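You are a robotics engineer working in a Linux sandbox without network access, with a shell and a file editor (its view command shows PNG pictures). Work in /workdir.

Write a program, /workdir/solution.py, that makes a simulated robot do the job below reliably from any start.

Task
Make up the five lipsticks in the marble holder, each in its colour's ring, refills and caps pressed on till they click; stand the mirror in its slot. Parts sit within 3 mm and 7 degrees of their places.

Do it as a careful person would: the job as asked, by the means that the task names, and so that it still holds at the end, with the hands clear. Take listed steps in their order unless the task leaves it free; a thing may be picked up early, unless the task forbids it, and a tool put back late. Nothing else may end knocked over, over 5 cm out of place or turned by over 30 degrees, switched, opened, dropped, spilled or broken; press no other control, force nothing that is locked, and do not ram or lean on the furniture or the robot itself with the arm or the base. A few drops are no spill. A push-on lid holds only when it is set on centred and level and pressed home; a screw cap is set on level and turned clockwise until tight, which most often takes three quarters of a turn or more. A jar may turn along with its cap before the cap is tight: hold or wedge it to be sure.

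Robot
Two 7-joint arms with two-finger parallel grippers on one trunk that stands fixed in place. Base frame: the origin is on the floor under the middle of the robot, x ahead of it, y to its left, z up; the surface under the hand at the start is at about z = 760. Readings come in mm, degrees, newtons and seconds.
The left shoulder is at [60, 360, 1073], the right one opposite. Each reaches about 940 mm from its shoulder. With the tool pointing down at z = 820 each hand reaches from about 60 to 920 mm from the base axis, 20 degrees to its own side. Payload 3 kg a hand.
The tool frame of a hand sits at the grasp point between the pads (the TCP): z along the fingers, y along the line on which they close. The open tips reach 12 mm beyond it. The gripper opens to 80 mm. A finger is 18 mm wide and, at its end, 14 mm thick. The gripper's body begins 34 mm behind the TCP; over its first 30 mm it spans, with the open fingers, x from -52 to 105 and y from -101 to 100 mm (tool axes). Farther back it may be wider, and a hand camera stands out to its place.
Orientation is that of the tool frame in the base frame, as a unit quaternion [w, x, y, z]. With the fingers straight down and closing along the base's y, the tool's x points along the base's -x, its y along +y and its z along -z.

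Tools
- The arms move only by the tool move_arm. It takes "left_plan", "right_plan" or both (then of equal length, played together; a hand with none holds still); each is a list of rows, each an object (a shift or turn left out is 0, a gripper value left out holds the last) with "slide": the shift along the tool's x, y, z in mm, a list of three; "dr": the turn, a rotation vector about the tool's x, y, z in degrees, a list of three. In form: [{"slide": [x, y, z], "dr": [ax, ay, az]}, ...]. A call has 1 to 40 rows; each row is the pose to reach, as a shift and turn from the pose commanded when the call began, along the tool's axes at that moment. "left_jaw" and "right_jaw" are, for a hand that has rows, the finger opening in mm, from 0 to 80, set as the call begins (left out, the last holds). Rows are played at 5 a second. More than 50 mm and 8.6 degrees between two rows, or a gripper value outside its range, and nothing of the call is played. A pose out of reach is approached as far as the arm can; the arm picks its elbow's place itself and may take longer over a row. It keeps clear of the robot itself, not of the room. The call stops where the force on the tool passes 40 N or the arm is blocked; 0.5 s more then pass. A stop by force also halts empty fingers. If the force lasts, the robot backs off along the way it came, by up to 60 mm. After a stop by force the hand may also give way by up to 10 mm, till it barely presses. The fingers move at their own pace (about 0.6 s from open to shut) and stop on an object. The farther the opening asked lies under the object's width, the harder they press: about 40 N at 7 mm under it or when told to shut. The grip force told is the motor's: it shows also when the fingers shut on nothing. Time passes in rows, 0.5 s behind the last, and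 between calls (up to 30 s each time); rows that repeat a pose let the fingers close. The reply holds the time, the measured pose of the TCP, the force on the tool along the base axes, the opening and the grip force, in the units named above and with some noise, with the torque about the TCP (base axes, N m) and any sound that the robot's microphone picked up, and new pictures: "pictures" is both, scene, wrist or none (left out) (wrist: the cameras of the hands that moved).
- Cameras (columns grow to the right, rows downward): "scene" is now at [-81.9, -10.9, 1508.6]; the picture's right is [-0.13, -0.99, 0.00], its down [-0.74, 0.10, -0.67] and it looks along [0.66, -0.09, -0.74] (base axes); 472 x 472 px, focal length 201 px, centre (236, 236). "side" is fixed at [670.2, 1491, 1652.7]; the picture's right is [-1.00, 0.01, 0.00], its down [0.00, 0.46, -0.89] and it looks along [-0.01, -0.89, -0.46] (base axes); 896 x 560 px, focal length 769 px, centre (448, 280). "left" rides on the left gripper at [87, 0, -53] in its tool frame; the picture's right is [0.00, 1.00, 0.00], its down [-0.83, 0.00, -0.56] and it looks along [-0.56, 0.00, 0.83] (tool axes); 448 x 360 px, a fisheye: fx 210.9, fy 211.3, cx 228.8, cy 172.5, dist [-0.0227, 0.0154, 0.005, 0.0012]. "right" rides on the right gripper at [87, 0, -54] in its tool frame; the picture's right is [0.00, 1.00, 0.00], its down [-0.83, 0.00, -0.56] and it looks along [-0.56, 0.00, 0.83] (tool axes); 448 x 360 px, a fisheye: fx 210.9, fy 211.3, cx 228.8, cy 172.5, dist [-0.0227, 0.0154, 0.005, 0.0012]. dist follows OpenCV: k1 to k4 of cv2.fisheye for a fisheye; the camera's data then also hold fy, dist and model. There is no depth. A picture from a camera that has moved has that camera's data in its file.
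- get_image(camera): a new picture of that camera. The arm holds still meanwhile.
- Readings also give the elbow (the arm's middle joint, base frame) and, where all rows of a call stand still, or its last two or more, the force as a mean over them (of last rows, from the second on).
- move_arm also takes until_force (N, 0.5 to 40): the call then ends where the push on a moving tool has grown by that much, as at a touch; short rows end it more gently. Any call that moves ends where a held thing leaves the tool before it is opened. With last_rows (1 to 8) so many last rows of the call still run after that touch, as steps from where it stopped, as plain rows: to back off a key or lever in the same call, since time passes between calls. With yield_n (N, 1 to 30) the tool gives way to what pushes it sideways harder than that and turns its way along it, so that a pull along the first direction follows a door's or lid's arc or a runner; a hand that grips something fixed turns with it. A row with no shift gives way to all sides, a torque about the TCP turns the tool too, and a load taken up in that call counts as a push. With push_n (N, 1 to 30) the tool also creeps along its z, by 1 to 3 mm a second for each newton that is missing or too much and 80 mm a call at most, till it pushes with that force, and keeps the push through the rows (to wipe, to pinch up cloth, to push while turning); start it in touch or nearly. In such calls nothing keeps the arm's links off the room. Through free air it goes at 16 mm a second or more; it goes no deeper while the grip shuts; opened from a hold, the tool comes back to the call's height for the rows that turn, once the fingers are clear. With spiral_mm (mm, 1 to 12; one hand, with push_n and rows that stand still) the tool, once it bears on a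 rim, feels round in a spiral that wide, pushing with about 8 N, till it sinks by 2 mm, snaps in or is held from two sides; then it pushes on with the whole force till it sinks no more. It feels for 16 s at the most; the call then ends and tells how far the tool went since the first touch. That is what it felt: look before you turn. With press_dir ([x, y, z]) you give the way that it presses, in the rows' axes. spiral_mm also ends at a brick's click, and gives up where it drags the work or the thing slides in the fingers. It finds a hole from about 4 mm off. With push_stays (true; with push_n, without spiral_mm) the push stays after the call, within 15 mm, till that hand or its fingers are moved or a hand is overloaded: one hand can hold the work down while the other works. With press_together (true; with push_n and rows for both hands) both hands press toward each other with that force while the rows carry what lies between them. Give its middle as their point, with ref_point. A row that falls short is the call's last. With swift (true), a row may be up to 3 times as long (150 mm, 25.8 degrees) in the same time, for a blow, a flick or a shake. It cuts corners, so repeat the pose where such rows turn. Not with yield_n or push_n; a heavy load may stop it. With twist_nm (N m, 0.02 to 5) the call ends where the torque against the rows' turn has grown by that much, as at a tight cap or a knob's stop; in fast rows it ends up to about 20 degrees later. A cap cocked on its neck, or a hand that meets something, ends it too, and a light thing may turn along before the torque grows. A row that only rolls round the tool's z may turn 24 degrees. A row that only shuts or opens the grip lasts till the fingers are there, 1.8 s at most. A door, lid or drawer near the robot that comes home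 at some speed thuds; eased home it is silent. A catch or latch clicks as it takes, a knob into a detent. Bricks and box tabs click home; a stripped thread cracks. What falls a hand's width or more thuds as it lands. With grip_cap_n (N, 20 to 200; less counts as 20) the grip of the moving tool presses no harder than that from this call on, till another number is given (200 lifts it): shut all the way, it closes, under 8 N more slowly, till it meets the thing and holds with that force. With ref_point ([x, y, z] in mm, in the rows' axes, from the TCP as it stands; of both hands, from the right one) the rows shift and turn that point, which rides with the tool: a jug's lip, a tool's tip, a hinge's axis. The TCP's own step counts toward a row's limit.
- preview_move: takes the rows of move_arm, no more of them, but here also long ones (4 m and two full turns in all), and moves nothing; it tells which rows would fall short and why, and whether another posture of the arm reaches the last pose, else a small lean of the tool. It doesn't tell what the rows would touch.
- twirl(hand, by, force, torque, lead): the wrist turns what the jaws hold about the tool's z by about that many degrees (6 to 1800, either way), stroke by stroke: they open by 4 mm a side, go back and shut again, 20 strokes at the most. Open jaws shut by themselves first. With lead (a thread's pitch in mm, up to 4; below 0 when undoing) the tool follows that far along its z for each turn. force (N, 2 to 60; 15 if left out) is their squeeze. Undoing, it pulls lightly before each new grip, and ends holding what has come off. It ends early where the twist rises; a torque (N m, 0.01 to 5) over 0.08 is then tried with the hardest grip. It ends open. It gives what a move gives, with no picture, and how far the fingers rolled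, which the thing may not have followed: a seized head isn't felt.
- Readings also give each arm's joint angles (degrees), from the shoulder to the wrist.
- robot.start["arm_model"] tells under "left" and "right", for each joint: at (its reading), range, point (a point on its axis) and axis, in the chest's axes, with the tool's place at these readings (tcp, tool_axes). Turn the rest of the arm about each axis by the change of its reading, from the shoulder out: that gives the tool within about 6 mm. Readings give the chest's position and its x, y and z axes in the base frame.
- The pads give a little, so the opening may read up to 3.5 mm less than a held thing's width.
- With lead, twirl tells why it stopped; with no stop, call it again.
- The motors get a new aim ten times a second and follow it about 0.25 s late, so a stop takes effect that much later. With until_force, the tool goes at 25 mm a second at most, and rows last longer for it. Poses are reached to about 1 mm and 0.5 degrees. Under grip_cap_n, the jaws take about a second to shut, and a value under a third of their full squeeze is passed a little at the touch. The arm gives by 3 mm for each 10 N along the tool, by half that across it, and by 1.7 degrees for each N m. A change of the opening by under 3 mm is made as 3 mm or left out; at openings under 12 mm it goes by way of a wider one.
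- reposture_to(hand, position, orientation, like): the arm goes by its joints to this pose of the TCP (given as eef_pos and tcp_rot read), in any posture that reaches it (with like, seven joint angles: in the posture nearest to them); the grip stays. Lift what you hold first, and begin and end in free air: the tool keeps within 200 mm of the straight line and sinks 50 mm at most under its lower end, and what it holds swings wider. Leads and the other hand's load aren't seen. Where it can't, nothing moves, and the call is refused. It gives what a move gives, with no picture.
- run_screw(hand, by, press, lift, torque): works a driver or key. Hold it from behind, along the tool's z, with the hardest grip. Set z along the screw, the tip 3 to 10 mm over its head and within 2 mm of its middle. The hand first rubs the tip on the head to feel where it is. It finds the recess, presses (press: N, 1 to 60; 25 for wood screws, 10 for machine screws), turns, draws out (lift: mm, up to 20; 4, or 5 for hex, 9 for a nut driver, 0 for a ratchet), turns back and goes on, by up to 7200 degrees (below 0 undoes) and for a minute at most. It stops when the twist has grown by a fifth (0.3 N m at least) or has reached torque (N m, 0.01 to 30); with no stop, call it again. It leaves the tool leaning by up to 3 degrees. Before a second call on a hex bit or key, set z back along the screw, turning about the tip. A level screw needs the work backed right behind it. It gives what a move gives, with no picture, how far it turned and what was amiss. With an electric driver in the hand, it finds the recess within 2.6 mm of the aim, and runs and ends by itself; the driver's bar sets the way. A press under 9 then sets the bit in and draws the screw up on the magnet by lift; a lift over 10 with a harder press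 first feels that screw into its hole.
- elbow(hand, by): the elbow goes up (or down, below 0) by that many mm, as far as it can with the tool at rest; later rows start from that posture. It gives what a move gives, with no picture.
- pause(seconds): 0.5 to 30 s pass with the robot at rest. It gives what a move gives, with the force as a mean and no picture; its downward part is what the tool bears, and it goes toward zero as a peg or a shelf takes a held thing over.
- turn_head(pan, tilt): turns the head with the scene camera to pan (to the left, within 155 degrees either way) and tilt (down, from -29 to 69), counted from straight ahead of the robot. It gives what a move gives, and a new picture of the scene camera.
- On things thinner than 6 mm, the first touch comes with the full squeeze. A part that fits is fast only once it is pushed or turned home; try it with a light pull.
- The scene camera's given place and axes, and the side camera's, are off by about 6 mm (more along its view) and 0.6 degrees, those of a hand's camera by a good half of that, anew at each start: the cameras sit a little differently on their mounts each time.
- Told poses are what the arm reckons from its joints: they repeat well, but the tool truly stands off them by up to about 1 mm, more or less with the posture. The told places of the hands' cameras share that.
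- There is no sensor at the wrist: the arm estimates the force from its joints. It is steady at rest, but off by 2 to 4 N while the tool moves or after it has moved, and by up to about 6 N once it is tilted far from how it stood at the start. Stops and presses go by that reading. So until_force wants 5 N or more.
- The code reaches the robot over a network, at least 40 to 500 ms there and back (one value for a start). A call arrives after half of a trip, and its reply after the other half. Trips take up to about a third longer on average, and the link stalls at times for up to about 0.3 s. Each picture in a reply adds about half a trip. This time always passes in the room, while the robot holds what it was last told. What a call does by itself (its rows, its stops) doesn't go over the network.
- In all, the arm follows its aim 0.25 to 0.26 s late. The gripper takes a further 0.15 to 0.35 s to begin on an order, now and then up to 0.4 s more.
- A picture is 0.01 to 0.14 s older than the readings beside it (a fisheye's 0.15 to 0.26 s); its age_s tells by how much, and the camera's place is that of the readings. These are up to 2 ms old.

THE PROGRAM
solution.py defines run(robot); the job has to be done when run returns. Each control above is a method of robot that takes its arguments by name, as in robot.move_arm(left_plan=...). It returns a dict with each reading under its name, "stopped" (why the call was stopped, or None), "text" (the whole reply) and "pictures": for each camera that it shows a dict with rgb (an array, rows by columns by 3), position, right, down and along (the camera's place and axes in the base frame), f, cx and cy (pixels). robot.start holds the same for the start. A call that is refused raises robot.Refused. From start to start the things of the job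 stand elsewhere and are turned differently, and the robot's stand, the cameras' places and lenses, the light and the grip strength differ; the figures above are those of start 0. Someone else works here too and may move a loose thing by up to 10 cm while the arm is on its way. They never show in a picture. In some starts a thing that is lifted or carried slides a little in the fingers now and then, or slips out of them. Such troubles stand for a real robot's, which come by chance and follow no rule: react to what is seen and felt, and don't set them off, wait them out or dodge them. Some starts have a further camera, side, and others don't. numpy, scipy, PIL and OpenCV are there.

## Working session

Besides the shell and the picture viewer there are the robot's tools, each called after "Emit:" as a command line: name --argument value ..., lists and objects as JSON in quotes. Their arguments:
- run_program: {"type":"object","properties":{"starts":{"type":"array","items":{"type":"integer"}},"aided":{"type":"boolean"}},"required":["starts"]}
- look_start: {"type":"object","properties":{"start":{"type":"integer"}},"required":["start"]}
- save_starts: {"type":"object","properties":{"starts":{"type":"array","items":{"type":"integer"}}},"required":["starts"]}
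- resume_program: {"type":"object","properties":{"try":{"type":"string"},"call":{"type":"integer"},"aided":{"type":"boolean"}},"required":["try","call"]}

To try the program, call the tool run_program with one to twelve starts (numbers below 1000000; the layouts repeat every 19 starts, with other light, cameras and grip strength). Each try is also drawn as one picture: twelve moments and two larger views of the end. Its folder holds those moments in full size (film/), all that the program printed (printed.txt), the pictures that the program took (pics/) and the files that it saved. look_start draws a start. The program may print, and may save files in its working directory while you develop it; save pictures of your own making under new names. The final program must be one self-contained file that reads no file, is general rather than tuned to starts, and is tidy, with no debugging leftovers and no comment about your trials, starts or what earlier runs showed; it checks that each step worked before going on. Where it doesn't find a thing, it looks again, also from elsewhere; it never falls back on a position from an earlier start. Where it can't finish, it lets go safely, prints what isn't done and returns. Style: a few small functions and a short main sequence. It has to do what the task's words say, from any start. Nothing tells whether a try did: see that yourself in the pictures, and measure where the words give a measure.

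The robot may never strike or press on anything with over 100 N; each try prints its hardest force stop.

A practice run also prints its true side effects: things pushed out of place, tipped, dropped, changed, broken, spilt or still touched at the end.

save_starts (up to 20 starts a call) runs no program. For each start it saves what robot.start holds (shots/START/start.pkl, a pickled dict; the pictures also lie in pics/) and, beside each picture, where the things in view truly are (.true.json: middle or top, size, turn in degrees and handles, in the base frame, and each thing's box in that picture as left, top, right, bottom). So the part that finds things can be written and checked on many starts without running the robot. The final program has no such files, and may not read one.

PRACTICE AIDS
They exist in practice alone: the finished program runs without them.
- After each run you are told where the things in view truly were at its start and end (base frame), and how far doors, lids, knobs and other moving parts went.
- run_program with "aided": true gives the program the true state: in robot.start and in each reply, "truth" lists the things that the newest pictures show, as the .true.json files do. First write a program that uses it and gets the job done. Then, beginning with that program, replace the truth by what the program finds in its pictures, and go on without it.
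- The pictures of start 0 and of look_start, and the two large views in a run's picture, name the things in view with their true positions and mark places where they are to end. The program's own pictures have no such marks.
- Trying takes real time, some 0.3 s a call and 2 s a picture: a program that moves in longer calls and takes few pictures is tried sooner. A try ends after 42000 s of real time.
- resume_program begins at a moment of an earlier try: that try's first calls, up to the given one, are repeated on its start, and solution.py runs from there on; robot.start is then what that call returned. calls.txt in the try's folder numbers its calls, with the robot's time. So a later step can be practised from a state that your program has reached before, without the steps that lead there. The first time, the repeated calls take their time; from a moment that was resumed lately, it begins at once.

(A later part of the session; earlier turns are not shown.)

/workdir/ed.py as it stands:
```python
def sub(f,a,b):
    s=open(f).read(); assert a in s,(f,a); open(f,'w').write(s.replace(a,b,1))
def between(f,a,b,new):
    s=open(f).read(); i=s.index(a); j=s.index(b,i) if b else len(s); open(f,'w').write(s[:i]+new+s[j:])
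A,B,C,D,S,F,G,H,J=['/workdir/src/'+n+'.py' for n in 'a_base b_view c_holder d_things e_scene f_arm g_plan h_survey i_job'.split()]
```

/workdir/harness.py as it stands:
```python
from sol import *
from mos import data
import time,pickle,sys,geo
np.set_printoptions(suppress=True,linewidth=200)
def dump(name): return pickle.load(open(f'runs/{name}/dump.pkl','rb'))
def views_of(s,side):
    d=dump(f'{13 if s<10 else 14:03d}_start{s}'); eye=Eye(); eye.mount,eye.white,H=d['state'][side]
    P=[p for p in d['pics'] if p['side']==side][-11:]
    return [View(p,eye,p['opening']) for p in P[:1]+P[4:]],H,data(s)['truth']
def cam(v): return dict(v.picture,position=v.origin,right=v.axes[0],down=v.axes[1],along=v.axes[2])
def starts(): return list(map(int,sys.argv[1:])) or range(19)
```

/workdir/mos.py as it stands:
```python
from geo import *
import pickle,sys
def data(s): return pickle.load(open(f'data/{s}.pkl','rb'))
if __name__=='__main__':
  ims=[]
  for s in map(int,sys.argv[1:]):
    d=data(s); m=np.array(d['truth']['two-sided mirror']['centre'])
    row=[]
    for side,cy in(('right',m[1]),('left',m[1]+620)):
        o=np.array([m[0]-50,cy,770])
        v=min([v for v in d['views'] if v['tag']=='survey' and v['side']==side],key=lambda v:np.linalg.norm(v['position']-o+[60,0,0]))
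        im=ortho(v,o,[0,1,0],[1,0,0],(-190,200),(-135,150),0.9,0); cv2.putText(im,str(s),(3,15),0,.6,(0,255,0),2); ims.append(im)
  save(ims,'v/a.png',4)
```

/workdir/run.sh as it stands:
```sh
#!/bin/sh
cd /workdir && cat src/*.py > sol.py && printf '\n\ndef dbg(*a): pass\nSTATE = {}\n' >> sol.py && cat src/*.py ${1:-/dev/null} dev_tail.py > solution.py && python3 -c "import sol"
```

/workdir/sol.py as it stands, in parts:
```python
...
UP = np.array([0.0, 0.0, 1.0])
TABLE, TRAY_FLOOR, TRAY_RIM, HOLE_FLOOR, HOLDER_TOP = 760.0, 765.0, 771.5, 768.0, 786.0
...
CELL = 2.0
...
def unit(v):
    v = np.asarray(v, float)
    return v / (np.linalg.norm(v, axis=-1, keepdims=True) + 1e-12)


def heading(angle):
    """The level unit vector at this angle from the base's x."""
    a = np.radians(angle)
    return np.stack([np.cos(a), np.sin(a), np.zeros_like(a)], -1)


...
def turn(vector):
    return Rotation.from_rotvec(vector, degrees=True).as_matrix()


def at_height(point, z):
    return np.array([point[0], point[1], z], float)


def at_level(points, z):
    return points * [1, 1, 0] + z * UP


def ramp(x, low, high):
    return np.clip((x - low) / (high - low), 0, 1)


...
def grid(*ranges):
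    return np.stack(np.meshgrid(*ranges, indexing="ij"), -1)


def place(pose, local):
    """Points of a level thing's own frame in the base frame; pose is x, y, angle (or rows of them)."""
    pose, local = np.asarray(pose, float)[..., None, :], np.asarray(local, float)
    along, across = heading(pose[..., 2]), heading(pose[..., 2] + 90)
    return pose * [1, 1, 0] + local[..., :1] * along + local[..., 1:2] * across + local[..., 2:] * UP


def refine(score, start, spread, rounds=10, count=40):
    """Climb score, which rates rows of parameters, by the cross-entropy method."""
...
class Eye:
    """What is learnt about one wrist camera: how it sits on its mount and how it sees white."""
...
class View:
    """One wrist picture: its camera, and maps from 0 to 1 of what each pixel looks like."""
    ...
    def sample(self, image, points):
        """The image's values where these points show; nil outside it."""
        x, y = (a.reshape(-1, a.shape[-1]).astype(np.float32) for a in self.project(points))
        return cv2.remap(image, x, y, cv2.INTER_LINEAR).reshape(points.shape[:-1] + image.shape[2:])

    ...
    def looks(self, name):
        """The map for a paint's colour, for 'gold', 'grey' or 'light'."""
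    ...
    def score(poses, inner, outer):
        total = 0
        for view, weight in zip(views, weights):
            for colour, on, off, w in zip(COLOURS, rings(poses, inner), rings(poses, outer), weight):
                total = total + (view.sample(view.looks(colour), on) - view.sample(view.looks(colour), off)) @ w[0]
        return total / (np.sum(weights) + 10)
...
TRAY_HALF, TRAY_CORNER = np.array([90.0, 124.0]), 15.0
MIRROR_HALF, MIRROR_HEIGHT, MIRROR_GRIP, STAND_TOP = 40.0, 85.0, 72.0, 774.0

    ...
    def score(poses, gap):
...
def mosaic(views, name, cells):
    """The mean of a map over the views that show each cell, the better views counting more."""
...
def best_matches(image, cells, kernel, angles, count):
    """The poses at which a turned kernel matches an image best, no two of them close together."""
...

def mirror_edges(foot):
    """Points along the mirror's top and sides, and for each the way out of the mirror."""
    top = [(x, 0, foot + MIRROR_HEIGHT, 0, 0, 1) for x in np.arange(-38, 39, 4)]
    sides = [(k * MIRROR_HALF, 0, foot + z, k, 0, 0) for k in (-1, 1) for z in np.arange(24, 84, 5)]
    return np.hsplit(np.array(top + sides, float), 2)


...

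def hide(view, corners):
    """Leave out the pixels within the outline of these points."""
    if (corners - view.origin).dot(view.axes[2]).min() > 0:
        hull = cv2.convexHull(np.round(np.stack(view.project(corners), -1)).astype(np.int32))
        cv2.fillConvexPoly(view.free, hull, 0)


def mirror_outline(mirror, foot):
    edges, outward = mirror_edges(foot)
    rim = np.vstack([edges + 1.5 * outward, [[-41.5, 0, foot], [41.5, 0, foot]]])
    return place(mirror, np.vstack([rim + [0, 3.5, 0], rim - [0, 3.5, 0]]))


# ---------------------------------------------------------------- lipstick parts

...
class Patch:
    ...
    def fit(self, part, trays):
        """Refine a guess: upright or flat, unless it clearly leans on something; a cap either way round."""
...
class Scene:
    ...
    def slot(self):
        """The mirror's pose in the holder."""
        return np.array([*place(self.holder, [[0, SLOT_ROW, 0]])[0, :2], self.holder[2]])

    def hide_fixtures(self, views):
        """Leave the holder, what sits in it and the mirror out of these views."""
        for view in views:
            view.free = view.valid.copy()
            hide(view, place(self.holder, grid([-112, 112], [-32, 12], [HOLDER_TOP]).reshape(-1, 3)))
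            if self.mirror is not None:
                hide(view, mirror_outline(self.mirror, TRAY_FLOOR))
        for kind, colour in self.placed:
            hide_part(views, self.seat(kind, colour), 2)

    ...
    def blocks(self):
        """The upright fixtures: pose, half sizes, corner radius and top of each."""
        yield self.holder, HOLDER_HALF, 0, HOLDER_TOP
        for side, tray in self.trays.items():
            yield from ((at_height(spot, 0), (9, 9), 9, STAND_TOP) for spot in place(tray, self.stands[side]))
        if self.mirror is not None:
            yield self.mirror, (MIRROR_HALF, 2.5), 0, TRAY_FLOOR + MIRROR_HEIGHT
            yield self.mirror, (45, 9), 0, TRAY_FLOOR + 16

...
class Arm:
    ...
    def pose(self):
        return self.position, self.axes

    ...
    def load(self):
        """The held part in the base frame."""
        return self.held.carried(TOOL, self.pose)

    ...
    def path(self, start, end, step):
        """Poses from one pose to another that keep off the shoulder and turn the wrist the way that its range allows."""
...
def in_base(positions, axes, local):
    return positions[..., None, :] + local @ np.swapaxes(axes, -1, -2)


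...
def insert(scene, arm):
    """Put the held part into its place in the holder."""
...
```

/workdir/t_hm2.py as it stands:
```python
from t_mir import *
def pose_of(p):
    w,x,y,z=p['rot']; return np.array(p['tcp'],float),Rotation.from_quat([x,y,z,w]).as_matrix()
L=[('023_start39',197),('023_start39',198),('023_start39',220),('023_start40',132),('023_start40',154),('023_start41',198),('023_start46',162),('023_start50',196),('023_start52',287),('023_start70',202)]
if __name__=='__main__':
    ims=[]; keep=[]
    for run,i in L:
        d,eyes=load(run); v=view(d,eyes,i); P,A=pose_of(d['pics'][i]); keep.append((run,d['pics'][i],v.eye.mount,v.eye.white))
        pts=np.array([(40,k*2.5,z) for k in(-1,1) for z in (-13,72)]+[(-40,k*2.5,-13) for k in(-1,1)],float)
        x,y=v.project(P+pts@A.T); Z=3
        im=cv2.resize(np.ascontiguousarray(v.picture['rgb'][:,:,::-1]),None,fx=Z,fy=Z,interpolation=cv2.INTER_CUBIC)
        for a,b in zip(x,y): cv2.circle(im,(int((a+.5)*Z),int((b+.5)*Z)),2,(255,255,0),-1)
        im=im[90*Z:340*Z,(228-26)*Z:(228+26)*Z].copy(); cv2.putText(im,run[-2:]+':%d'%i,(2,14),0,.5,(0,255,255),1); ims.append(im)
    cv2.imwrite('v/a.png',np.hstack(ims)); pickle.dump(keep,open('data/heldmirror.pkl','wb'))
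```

```bash
cd /workdir && export OMP_NUM_THREADS=1 OPENBLAS_NUM_THREADS=1 && cat > t_hm3.py <<'E'
from t_hm2 import *
H=[18.8,18.8,18.3,18.7,18.2,18.4,18.6,17.4,18.4,18.4]
for (run,p,m,w),h in zip(pickle.load(open('data/heldmirror.pkl','rb')),H):
    e=Eye(); e.mount,e.white=m,w; v=View(p,e,p['opening']); P,A=pose_of(p); xs=np.arange(20,60,.25); drop=72+h-18
    pts=in_base(P,A,grid(xs,[-1,0,1],[drop])[:,:,0])
    g=v.sample(v.looks('gold'),pts).max(1); y=-v.sample(v.chroma,pts)[...,1].min(1)
    print(run,xs[np.cumsum(g-.5).argmax()]-40,xs[np.cumsum(ramp(y,.3,.5)-.5).argmax()]-40,g[::16].round(1),y[::16].round(1))
E
python3 t_hm3.py; cat /tmp/plan.txt
```

```text
023_start39 -0.5 14.5 [1.  1.  1.  1.  1.  0.3 0.  0.  0.  0. ] [0.7 0.7 0.7 0.6 0.6 0.3 0.7 0.7 0.7 0.3]
023_start39 0.5 0.25 [1.  1.  1.  1.  1.  1.  0.2 0.2 0.1 0.1] [0.6 0.6 0.6 0.6 0.5 0.4 0.2 0.2 0.2 0.2]
023_start39 8.25 8.0 [1.  1.  1.  1.  1.  1.  1.  0.9 0.  0.4] [0.6 0.6 0.6 0.6 0.6 0.6 0.6 0.4 0.1 0.2]
023_start40 11.0 4.25 [1.  1.  1.  1.  1.  1.  1.  0.9 0.  0. ] [0.7 0.6 0.6 0.5 0.5 0.4 0.4 0.3 0.2 0.1]
023_start40 -0.5 -2.75 [1.  1.  1.  1.  1.  0.4 0.  0.  0.  0. ] [0.6 0.5 0.5 0.5 0.5 0.3 0.  0.  0.1 0. ]
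023_start41 -1.25 -2.75 [1. 1. 1. 1. 1. 0. 0. 0. 0. 0.] [0.5 0.5 0.5 0.5 0.4 0.2 0.  0.  0.  0. ]
023_start46 -1.25 -2.75 [1. 1. 1. 1. 1. 0. 0. 0. 0. 0.] [0.6 0.6 0.5 0.5 0.4 0.1 0.  0.  0.  0. ]
023_start50 -1.5 -2.5 [1. 1. 1. 1. 1. 0. 0. 0. 0. 0.] [ 0.6  0.6  0.6  0.6  0.5  0.  -0.   0.   0.  -0. ]
023_start52 0.0 -2.75 [1.  1.  1.  1.  1.  0.6 0.  0.  0.  0. ] [0.5 0.5 0.5 0.5 0.4 0.3 0.  0.  0.1 0. ]
023_start70 -1.25 -2.75 [1. 1. 1. 1. 1. 0. 0. 0. 0. 0.] [0.6 0.5 0.5 0.5 0.4 0.1 0.  0.  0.  0. ]
2; 36s
```

```bash
cd /workdir; python3 - <<'E'
import json,glob
for s in (0,1,2,3):
    for f in sorted(glob.glob(f'shots/{s}/pics/*scene*.true.json'))[:1]:
        t=json.load(open(f))
        for o in (t if isinstance(t,list) else t.get('things',t)):
            if 'mirror' in json.dumps(o) or 'holder' in json.dumps(o): print(s,json.dumps(o)[:400])
E
cat /tmp/plan.txt
```

```text
0 {"name": "lipstick holder", "centre": [543.0, -139.0, 773.0], "size": [235.0, 85.0, 26.0], "yaw": 148.0, "tilt": 0, "foot_top_z": [760.0, 786.0], "box": [226, 220, 261, 262]}
0 {"name": "two-sided mirror", "centre": [596.0, -426.0, 807.0], "size": [80.0, 5.0, 85.0], "yaw": -96.0, "tilt": 0, "foot_top_z": [765.0, 850.0], "box": [290, 215, 309, 226]}
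1 {"name": "lipstick holder", "centre": [531.0, 23.0, 773.0], "size": [235.0, 85.0, 26.0], "yaw": -91.0, "tilt": 0, "foot_top_z": [760.0, 786.0], "box": [175, 141, 256, 241]}
1 {"name": "two-sided mirror", "centre": [547.0, -275.0, 807.0], "size": [80.0, 5.0, 85.0], "yaw": -90.0, "tilt": 0, "foot_top_z": [765.0, 850.0], "box": [246, 59, 258, 107]}
2 {"name": "lipstick holder", "centre": [507.0, 46.0, 773.0], "size": [235.0, 85.0, 26.0], "yaw": 164.0, "tilt": 0, "foot_top_z": [760.0, 786.0], "box": [180, 155, 255, 181]}
2 {"name": "two-sided mirror", "centre": [568.0, -330.0, 807.0], "size": [80.0, 5.0, 85.0], "yaw": -90.0, "tilt": 0, "foot_top_z": [765.0, 850.0], "box": [286, 201, 305, 238]}
3 {"name": "lipstick holder", "centre": [482.0, -136.0, 773.0], "size": [235.0, 85.0, 26.0], "yaw": 111.0, "tilt": 0, "foot_top_z": [760.0, 786.0], "box": [162, 157, 250, 213]}
3 {"name": "two-sided mirror", "centre": [568.0, -430.0, 807.0], "size": [80.0, 5.0, 85.0], "yaw": -90.0, "tilt": 0, "foot_top_z": [765.0, 850.0], "box": [285, 205, 307, 247]}
2; 36s
```

View /workdir/runs/023_start50/film.png

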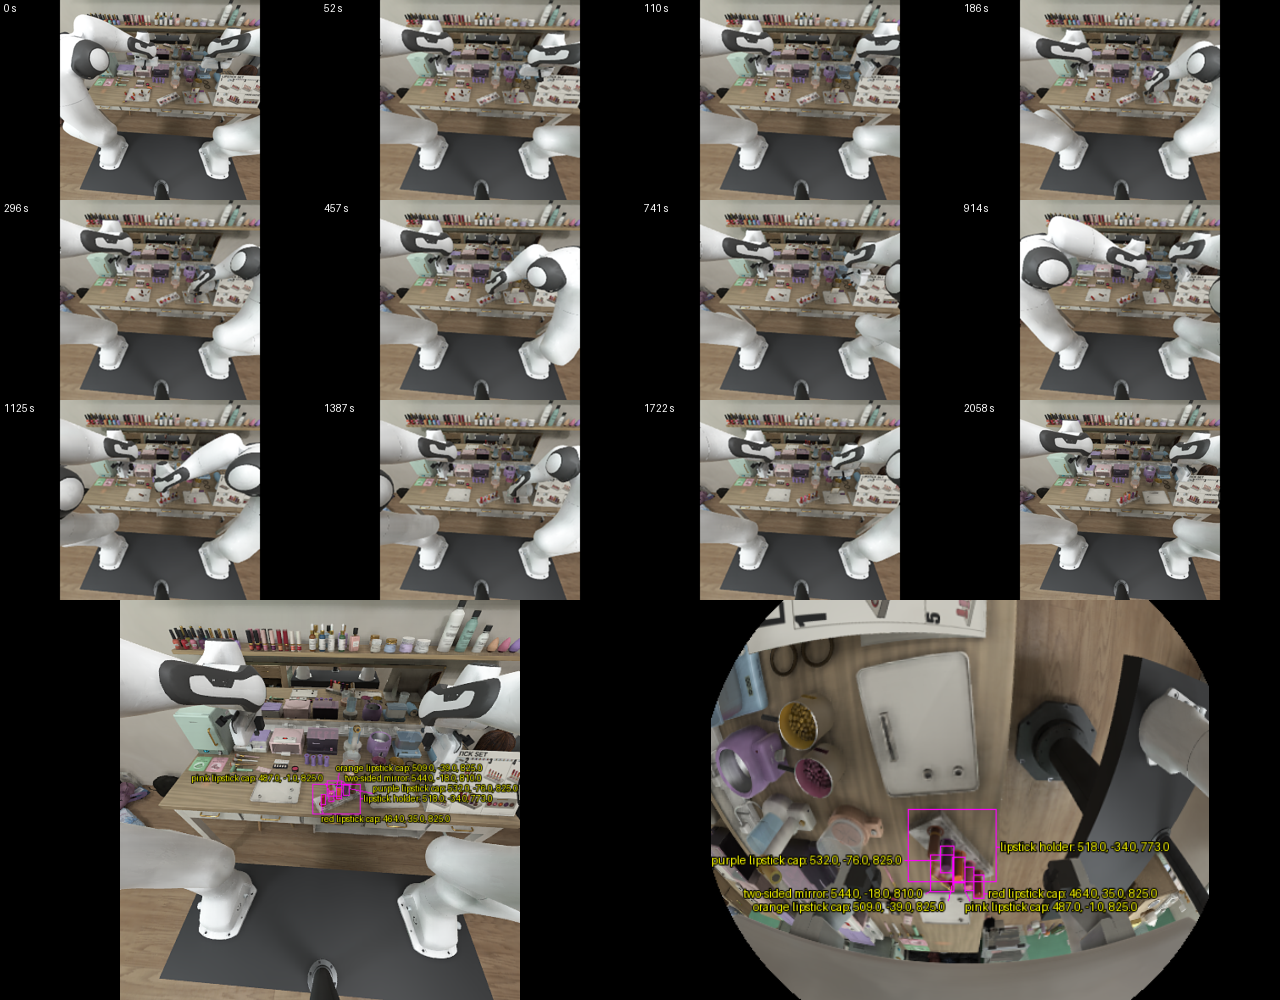

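```bash
cd /workdir && export OMP_NUM_THREADS=1 OPENBLAS_NUM_THREADS=1 && rm -rf src_old5 && cp -r src src_old5 && cat > /tmp/e2.py <<'E'
import sys; sys.path.insert(0,'/workdir')
from ed import *
sub(A,"np.asarray(pose, float)[..., None, :], np","np.asarray(pose, float)[..., None, :3], np")
sub(D,"MIRROR_HALF, MIRROR_HEIGHT, MIRROR_GRIP, STAND_TOP = 40.0, 85.0, 72.0, 774.0",
"MIRROR_HALF, MIRROR_HEIGHT, MIRROR_GRIP = 40.0, 85.0, 72.0\nSTAND_TOP, MIRROR_STAND_TOP = 774.0, 781.0")
between(D,"def mirror_edges(foot):","def hide(view",'''def on_mirror(poses, local):
    """Points counted from a mirror's foot in the base frame; its pose is x, y, angle, the foot's height and its roll."""
    poses = np.asarray(poses, float)
    top = MIRROR_HEIGHT * UP
    rolled = (local - top) @ turn(poses[..., 4:] * [0, 1, 0]) + top
    return place(poses, rolled + poses[..., None, 3:4] * UP)


def mirror_edges():
    """Points along the mirror's top and sides, and for each the way out of the mirror."""
    top = [(x, 0, MIRROR_HEIGHT, 0, 0, 1) for x in np.arange(-38, 39, 4)]
    sides = [(k * MIRROR_HALF, 0, z, k, 0, 0) for k in (-1, 1) for z in np.arange(24, 84, 5)]
    return np.hsplit(np.array(top + sides, float), 2)


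def mirror_score(views, poses):
    """How well the gold frame and the ends of its top show for these poses, up to 1."""
    edges, outward = mirror_edges()
    ends = np.repeat([[-37, 0, MIRROR_HEIGHT], [37, 0, MIRROR_HEIGHT]], 5, 0)
    local = np.vstack([edges - 0.7 * outward, ends - 0.7 * UP])
    along = np.vstack([np.cross(outward, [0, 1, 0]), 0 * ends + [0, 1, 0]])
    spots, total, weights = on_mirror(poses, local), 0, 0
    tangent = on_mirror(poses, local + along) - spots
    for view in views:
        sight = spots - view.origin
        across = unit(np.cross(sight, tangent))
        weight = view.sample(view.valid, spots) * (200 / np.linalg.norm(sight.mean((0, 1)))) ** 2
        on, beside = (sum(view.sample(view.looks("gold"), spots + k * across) for k in shifts) for shifts in ((-1.5, 0, 1.5), (-5, 5)))
        total, weights = total + (weight * (on / 3 - beside / 2)).sum(-1), weights + weight.sum(-1)
    return total / (weights + 5)


def fit_mirror(views, mirror, spread=(2.5, 2.5, 1.5, 0, 0)):
    return refine(lambda poses: mirror_score(views, poses), mirror, spread, 10, 40)


def search_mirror(views, cells, foot):
    """The best fits of an upright mirror, found by its top edge, each with its score."""
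    def kernel(angle):
        window = grid(*[np.arange(-48, 49, CELL)] * 2, [0])[:, :, 0]
        along, across = abs(window @ heading(angle)), abs(window @ heading(angle + 90))
        edge, beside = (along < MIRROR_HALF) & (across < 2.5), (along < MIRROR_HALF + 7) & (across < 9)
        return edge / edge.sum() - beside / beside.sum()
    gold = mosaic(views, "gold", at_level(cells, foot + MIRROR_HEIGHT))
    return [fit_mirror(views, [*pose, foot, 0]) for pose in best_matches(gold, cells, kernel, range(0, 180, 5), 5)]


def fit_crooked(views, mirror, score):
    """The upright fit of a mirror, unless it clearly sits on one corner."""
    guesses = [mirror + [*(-0.5 * roll * heading(mirror[2]))[:2], 0, 0.6 * abs(roll), roll] for roll in (-12, -5, 5, 12)]
    crooked = max((fit_mirror(views, guess, (3, 3, 1.5, 3, 3)) for guess in guesses), key=lambda fit: fit[1])
    return crooked if crooked[1] > 1.12 * score and abs(crooked[0][4]) > 3 else (mirror, score)


''')
between(D,"def mirror_outline(","# ---------------------------------------------------------------- lipstick",'''def mirror_outline(mirror):
    return on_mirror(mirror, grid([-41.5, 41.5], [-3.5, 3.5], [0, MIRROR_HEIGHT + 1.5]).reshape(-1, 3))


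''')
sub(S,"mirror_outline(self.mirror, TRAY_FLOOR)","mirror_outline(self.mirror)")
sub(S,"[0, :2], self.holder[2]])","[0, :2], self.holder[2], HOLE_FLOOR, 0])")
sub(S,"(MIRROR_HALF, 2.5), 0, TRAY_FLOOR + MIRROR_HEIGHT","(MIRROR_HALF, 2.5), 0, self.mirror[3] + MIRROR_HEIGHT")
sub(S,"(45, 9), 0, TRAY_FLOOR + 16","(45, 9), 0, MIRROR_STAND_TOP")
E
python3 /tmp/e2.py && ./run.sh && cat > t_mir2.py <<'E'
import glob
from t_mir import *
def collect():
    out=[]
    for f in sorted(glob.glob('runs/02[23]_start*/dump.pkl')):
        run=f.split('/')[1]; d=pickle.load(open(f,'rb'))
        for n in d['state'].get('notes',[]):
            if n['tag']=='mirror': out.append((run,[d['pics'][i] for i in (n['pic']-1,n['pic'])],d['state'][n['side']],n['mirror']))
    pickle.dump(out,open('data/mirrors.pkl','wb'))
def cases():
    for run,pics,(m,w),mir in pickle.load(open('data/mirrors.pkl','rb')):
        e=Eye(); e.mount,e.white=m,w
        yield run,[View(p,e,p['opening']) for p in pics],np.array([*mir,HOLE_FLOOR if abs(mir[1])<200 else TRAY_FLOOR,0])
if __name__=='__main__':
    import os,time
    if not os.path.exists('data/mirrors.pkl'): collect()
    for run,V,old in cases():
        t=time.time(); cells=at_height(old,0)+grid(*[np.arange(-130,131,CELL)]*2,[0])[:,:,0]+[21,-33,0]
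        fits=sorted(search_mirror(V,cells,old[3]),key=lambda f:-f[1]); m,s=fits[0]
        guesses = [m + [*(-0.5 * roll * heading(m[2]))[:2], 0, 0.6 * abs(roll), roll] for roll in (-12, -5, 5, 12)]
        c,cs = max((fit_mirror(V, g, (3, 3, 1.5, 3, 3)) for g in guesses), key=lambda fit: fit[1])
        d=m-old; d[2]=(d[2]+90)%180-90
        print(run,int(old[3]),d[:3].round(1),'%.2f (2nd %.2f)'%(s,fits[1][1]),(c-m).round(1),'%.2f'%(cs/s),'%.1fs'%(time.time()-t))
E
python3 t_mir2.py
```

```text
022_start35 765 [-0.  0. -0.] 0.56 (2nd 0.17) [ 0.6 -0.5  0.  -3.1  1.6] 1.06 0.3s
022_start35 768 [ 0. -0.  0.] 0.51 (2nd 0.09) [ 0.8  1.  -0.9 -3.2 -0.2] 1.09 0.4s
022_start36 765 [-0. -0. -0.] 0.59 (2nd 0.08) [ 0.1  0.1  0.  -2.6  0.4] 1.07 0.3s
022_start36 768 [ 0.  0. -0.] 0.54 (2nd 0.09) [ 0.3  1.6 -0.6 -2.6 -0.8] 1.09 0.4s
022_start38 765 [ 0.  0. -0.] 0.48 (2nd 0.12) [ 0.7  2.4 -0.7 -2.1 -3.6] 1.09 0.4s
022_start38 768 [ 0. -0.  0.] 0.59 (2nd 0.48) [-0.6  0.7 -0.1 -3.  -0.5] 1.12 0.4s
022_start42 765 [ 0.   0.  -0.1] 0.63 (2nd 0.10) [ 0.2  0.3 -0.1 -1.9  0.5] 1.02 0.4s
022_start42 768 [ 0.  -0.1 -0. ] 0.56 (2nd 0.46) [ 0.4  0.5  0.3 -3.1 -0.6] 1.13 0.4s
022_start43 765 [-0.   0.1  0. ] 0.60 (2nd 0.10) [ 0.9  0.6 -0.7 -3.  -0.8] 1.08 0.4s
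022_start43 768 [-0.  -0.   0.1] 0.57 (2nd 0.19) [ 0.5  0.4 -0.2 -2.2 -0.3] 1.12 0.5s
022_start49 765 [-0.  0. -0.] 0.57 (2nd 0.10) [ 0.1  2.  -0.  -2.6 -2.6] 1.05 0.4s
022_start49 768 [-0.   0.  -0.1] 0.49 (2nd 0.20) [ 0.9  0.1  0.6 -3.8  1. ] 1.18 0.4s
022_start51 765 [-0.  0. -0.] 0.61 (2nd 0.10) [ 0.3  0.5  0.2 -1.3 -0.9] 1.02 0.5s
022_start51 768 [ 0.  0. -0.] 0.55 (2nd 0.31) [-1.8  0.4  0.1 -2.2 -2. ] 1.06 0.4s
023_start39 765 [ 0. -0.  0.] 0.62 (2nd 0.13) [ 0.4  0.6  0.2 -1.7 -1. ] 1.03 0.4s
023_start39 765 [-0.  0. -0.] 0.54 (2nd 0.18) [ -0.4   3.7   0.2   4.1 -10.3] 1.35 0.4s
023_start39 768 [5.8 1.  9.3] 0.34 (2nd 0.29) [ -1.    4.   -1.7   0.  -11.2] 1.12 0.3s
023_start40 765 [  0.4 -10.8   1. ] 0.51 (2nd 0.12) [ 0.1  0.3 -0.2 -1.5 -0.8] 1.03 0.4s
023_start40 765 [-0.  0.  0.] 0.58 (2nd 0.17) [ 0.4  0.7 -0.4 -1.8 -0.5] 1.04 0.4s
023_start40 768 [-0.  0.  0.] 0.53 (2nd 0.12) [-0.3  0.9  0.8 -3.7  0.5] 1.12 0.4s
023_start41 765 [ 0. -0.  0.] 0.41 (2nd 0.11) [ 0.4  2.2 -0.9 -2.5 -4.1] 1.13 0.3s
023_start41 768 [ 0. -0. -0.] 0.53 (2nd 0.05) [ 0.5  0.6  1.  -3.5  0. ] 1.12 0.4s
023_start46 765 [-0.  0. -0.] 0.55 (2nd 0.12) [ 0.2  0.1 -0.1 -2.1 -0. ] 1.04 0.4s
023_start46 768 [ 0.  -0.1  0. ] 0.56 (2nd 0.45) [ 0.4  0.6  0.  -3.4 -0.2] 1.14 0.5s
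023_start50 765 [0. 0. 0.] 0.63 (2nd 0.11) [ 0.3  0.4  0.  -1.7 -0.9] 1.05 0.4s
023_start50 768 [-0.   0.  -0.1] 0.52 (2nd 0.09) [-0.3  1.  -0.2 -2.6 -1.4] 1.06 0.3s
023_start52 765 [ 0. -0.  0.] 0.64 (2nd 0.10) [ 0.4  0.1 -0.1 -2.1  0.8] 1.05 0.3s
023_start52 768 [-0.  -0.   0.1] 0.55 (2nd 0.09) [-0.2  1.9  0.2 -2.6 -0.2] 1.10 0.3s
023_start70 765 [ 0.  0. -0.] 0.60 (2nd 0.10) [ 0.4  0.8  0.3 -1.6 -0.2] 1.03 0.2s
023_start70 768 [0. 0. 0.] 0.46 (2nd 0.30) [-1.2  0.6 -0.4 -2.7 -1.7] 1.09 0.2s
```

```bash
cd /workdir && export OMP_NUM_THREADS=1 OPENBLAS_NUM_THREADS=1 && cat > /tmp/e2.py <<'E'
import sys; sys.path.insert(0,'/workdir')
from ed import *
sub(D,"local = np.vstack([edges - 0.7 * outward, ends - 0.7 * UP])","local = np.vstack([edges - [0.7, 0, 2.8] * outward, ends - 2.8 * UP])")
between(D,"def fit_crooked(","def hide(view",'''def fit_crooked(views, mirror):
    """The best fit of a mirror that sits on one corner near this pose."""
    guesses = [mirror + [*(shift * heading(mirror[2]))[:2], 0, 0.7 * abs(roll), roll]
               for roll in (-14, -7, 7, 14) for shift in (-8, 0, 8)]
    return max((fit_mirror(views, guess, (3, 3, 1.5, 3, 3)) for guess in guesses), key=lambda fit: fit[1])


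''')
sub('t_mir2.py',"""        guesses = [m + [*(-0.5 * roll * heading(m[2]))[:2], 0, 0.6 * abs(roll), roll] for roll in (-12, -5, 5, 12)]
        c,cs = max((fit_mirror(V, g, (3, 3, 1.5, 3, 3)) for g in guesses), key=lambda fit: fit[1])
""","        c,cs=fit_crooked(V,old); c[2]-=old[2]-m[2]\n")
E
python3 /tmp/e2.py && ./run.sh && python3 t_mir2.py; cat /tmp/plan.txt
```

```text
022_start35 765 [ 0.4  0.2 -0.4] 0.60 (2nd 0.17) [ 0.1  0.6 -0.3 -1.  -1. ] 1.00 0.7s
022_start35 768 [ 0.8  0.3 -0.8] 0.55 (2nd 0.09) [-0.   0.4 -0.9 -1.1  0.1] 1.01 0.9s
022_start36 765 [ 0.   0.  -0.1] 0.63 (2nd 0.08) [ 0.   0.2  0.1 -0.7 -0.2] 1.00 0.6s
022_start36 768 [-0.2  0.6 -0.7] 0.59 (2nd 0.11) [ 1.   1.7 -0.6 -1.1 -2.9] 1.01 0.6s
022_start38 765 [ 0.5 -0.1 -1. ] 0.51 (2nd 0.12) [ 0.1  1.9  0.1  0.1 -2.8] 1.01 0.6s
022_start38 768 [-0.   0.4 -0.1] 0.65 (2nd 0.51) [-0.1  0.1  0.  -1.3  0.4] 1.01 0.6s
022_start42 765 [ 0.2  0.2 -0. ] 0.65 (2nd 0.10) [-0.1  0.4 -0.2  0.5 -0.5] 1.00 0.6s
022_start42 768 [0.4 0.3 0.3] 0.63 (2nd 0.49) [ 0.   0.   0.2 -1.7  0.2] 1.01 0.5s
022_start43 765 [ 0.7  0.4 -0.9] 0.65 (2nd 0.12) [ 0.1  0.5 -0.9 -0.4 -0.7] 1.01 0.6s
022_start43 768 [ 0.2  0.3 -0.2] 0.63 (2nd 0.18) [ 1.6  0.4 -0.2 -0.3 -2.2] 1.01 0.6s
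022_start49 765 [0.3 0.9 0.4] 0.60 (2nd 0.11) [-0.2  0.5  0.2 -0.3 -1.7] 1.01 0.6s
022_start49 768 [0.7 0.3 0.1] 0.56 (2nd 0.20) [ 0.   0.3  0.3 -1.7 -0.2] 1.03 0.8s
022_start51 765 [0.2 0.6 0.2] 0.62 (2nd 0.11) [-0.  -0.1  0.1  0.8 -0.3] 1.00 1.0s
022_start51 768 [-0.4  0.1 -0.2] 0.59 (2nd 0.30) [-1.6  0.4 -0.   0.1  2.4] 1.01 0.9s
023_start39 765 [0.5 0.2 0.2] 0.64 (2nd 0.14) [-0.   0.8  0.2  0.6 -1. ] 1.00 0.5s
023_start39 765 [-0.   0.4 -0.4] 0.49 (2nd 0.19) [ -0.3   4.2   0.1   6.6 -11.6] 1.47 0.6s
023_start39 768 [ 7.5  2.2 10.7] 0.36 (2nd 0.29) [-7.4  4.5 -0.5  6.4 16. ] 1.95 0.6s
023_start40 765 [  0.5 -10.8   0.8] 0.52 (2nd 0.13) [ 0.1  0.8  0.5  0.4 -2. ] 1.01 0.6s
023_start40 765 [ 0.4  0.5 -0.5] 0.60 (2nd 0.16) [-0.  -0.2 -0.4  0.2  0.2] 1.00 0.6s
023_start40 768 [-0.1  0.6  0.6] 0.58 (2nd 0.12) [-0.2  0.4  0.9 -2.2  0.9] 1.03 0.6s
023_start41 765 [ 0.1 -0.1 -0.5] 0.44 (2nd 0.11) [ 0.1  2.3 -0.5 -0.3 -4.4] 1.06 0.6s
023_start41 768 [0.6 0.4 0.6] 0.59 (2nd 0.08) [-0.2  0.5  0.5 -1.2  0.1] 1.02 0.6s
023_start46 765 [ 0.1  0.  -0.1] 0.57 (2nd 0.14) [-0.   1.3 -0.1  0.4 -2.7] 1.00 0.7s
023_start46 768 [0.5 0.2 0.1] 0.63 (2nd 0.50) [ 0.   0.1  0.1 -1.7  0.3] 1.02 0.6s
023_start50 765 [0.3 0.2 0. ] 0.67 (2nd 0.10) [-0.1  0.  -0.   0.4 -0.1] 1.00 0.7s
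023_start50 768 [ 0.1  0.4 -0.2] 0.53 (2nd 0.09) [-0.5  0.9 -0.2 -0.2  2.1] 1.02 0.6s
023_start52 765 [0.3 0.3 0.1] 0.67 (2nd 0.11) [ 0.  -0.2  0.1 -0.2  0.3] 1.00 0.5s
023_start52 768 [-0.1  1.4 -0.2] 0.60 (2nd 0.10) [ 0.1  1.  -0.1 -0.3 -1.1] 1.01 0.6s
023_start70 765 [0.2 0.7 0.1] 0.62 (2nd 0.11) [ 0.  -0.1  0.1 -0.1  0.1] 1.00 0.7s
023_start70 768 [-0.5  0.5 -0.1] 0.50 (2nd 0.31) [-0.6  0.2 -0.3 -0.3  1.9] 1.02 0.6s
2; 36s
```

```bash
cd /workdir && grep -h "TROUBLE" runs/019*/log.txt runs/02*/log.txt | sed 's/red\|pink\|orange\|purple\|brown/X/; s/left\|right/S/' | cut -c1-70 | sort | uniq -c | sort -rn | head -30; grep -l "slipped" runs/*/log.txt; grep -n "def starts" -A3 harness.py; n=$(grep -n "^== pink case in right -3.75" runs/023_start52/log.txt | cut -d: -f1); tail -n +$n runs/023_start52/log.txt | head -67 | grep -v "^  #" | cut -c1-190; sed -n 305,309p runs/023_start52/log.txt | cut -c1-220
```

```text
     37 TROUBLE it doesn't go in
     29 TROUBLE the X case isn't where it was
     13 TROUBLE the fingers met something
     12 TROUBLE there is no room for the fingers at the X refill
     11 TROUBLE the S hand fell short
      6 TROUBLE the fingers missed the X case
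      4 TROUBLE the fingers missed the X refill
      3 TROUBLE there is no room for the fingers at the X cap
      3 TROUBLE the X cap isn't where it was
      2 TROUBLE the mirror doesn't show in its slot
      1 TROUBLE the mirror isn't where it was
      1 TROUBLE the fingers missed the X cap
      1 TROUBLE the X refill slipped
      1 TROUBLE the X refill isn't where it was
      1 TROUBLE the S hand was stopped: stopped in row 9 (left hand): the held
      1 TROUBLE the S hand was stopped: stopped in row 8 (left hand): the held
      1 TROUBLE the S hand was stopped: stopped in row 4 (left hand): the held
      1 TROUBLE the S hand was stopped: stopped in row 10 (left hand): the hel
      1 TROUBLE no case shows
runs/020_start30/log.txt
11:def starts(): return list(map(int,sys.argv[1:])) or range(19)
== pink case in right -3.75 None
snapshot 10
sight pink case [ 576.93 -381.75  785.5 ] [0. 0. 1.] moved [ 1.23 -0.13  0.  ] q 0.6 0.67 0.54 0.6
grasp [114.7  -22.91  35.89   0.08  -0.     5.06] -4.09 [ 576.96 -381.82  800.89] -65.3 [  9.57 -20.81] 32.12
holder [480.26  61.21  83.39] [-0.49  0.24  0.11] 0.91
held [ 5.73 -0.   14.19] [-0.39  0.   -0.92] slid [ 0.38 -0.07  0.91] 0.94 free [ 0.76 -0.14  0.54] [ 0.04  0.   -0.01] 0.93
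tap [-6.24 -1.05 13.66] [-0.9  0.1  0.2] 20.6 [0. 0. 0.]
tap [-6.28 -0.05 13.97] [-2.1 -1.1  0.6] 20.6 [0. 0. 0.]
tap [-4.73  0.54 16.36] [-1.7 -0.7 -0.4] 20.6 [0. 0. 0.]
tap [-6.58 -0.91 13.19] [-1.   1.2  0.7] 20.6 [0. 0. 0.]
tap [-6.39  0.07 13.49] [-0.2 -0.9 -0.6] 20.6 [0. 0. 0.]
tap [-6.61 -0.1  13.18] [-1.9  1.3 -0.3] 20.6 [0. 0. 0.]
tap [-6.15  0.35 13.49] [-0.3 -1.2 -0.7] 20.6 [0. 0. 0.]
tap [-5.1  -0.02 16.09] [-0.4 -1.4 -1.1] 20.6 [0. 0. 0.]
tap [-5.76  0.57 14.95] [-2.1 -0.9 -0.5] 20.6 [0. 0. 0.]
tap [-0.97 -0.25 -1.8 ] [-0.4 -1.5 -1.3] 20.6 [0. 0. 0.]
seated pink case False
holder [480.21  61.37  83.11] [-0.06  0.16 -0.28] 0.89
  option purple case in -11.89
grasp [165.51  -5.28  32.8    0.06   0.     5.2 ] -0.95 [ 649.99 -113.99  792.8 ] -14.49 [ 5.11 -1.32] 32.4
  #193 preview_move tNone  every row is in reach
  #194  t496.2 r 3 [648.7, -111.2, 871.2] F [-3.9, 0.6, 10.6] w 32.9 0.2 q [ 15  29   9 111 -12  36  46] {'right_jaw': 32.39770539665465}
  #195  t497.1 r 2 [648.5, -111.3, 870.9] F [-6.0, 3.5, 21.3] w 33.2 0.9 q [ 15  29   8 111 -12  35  46] {'right_jaw': 32.39770539665465}
TROUBLE the right hand fell short
```

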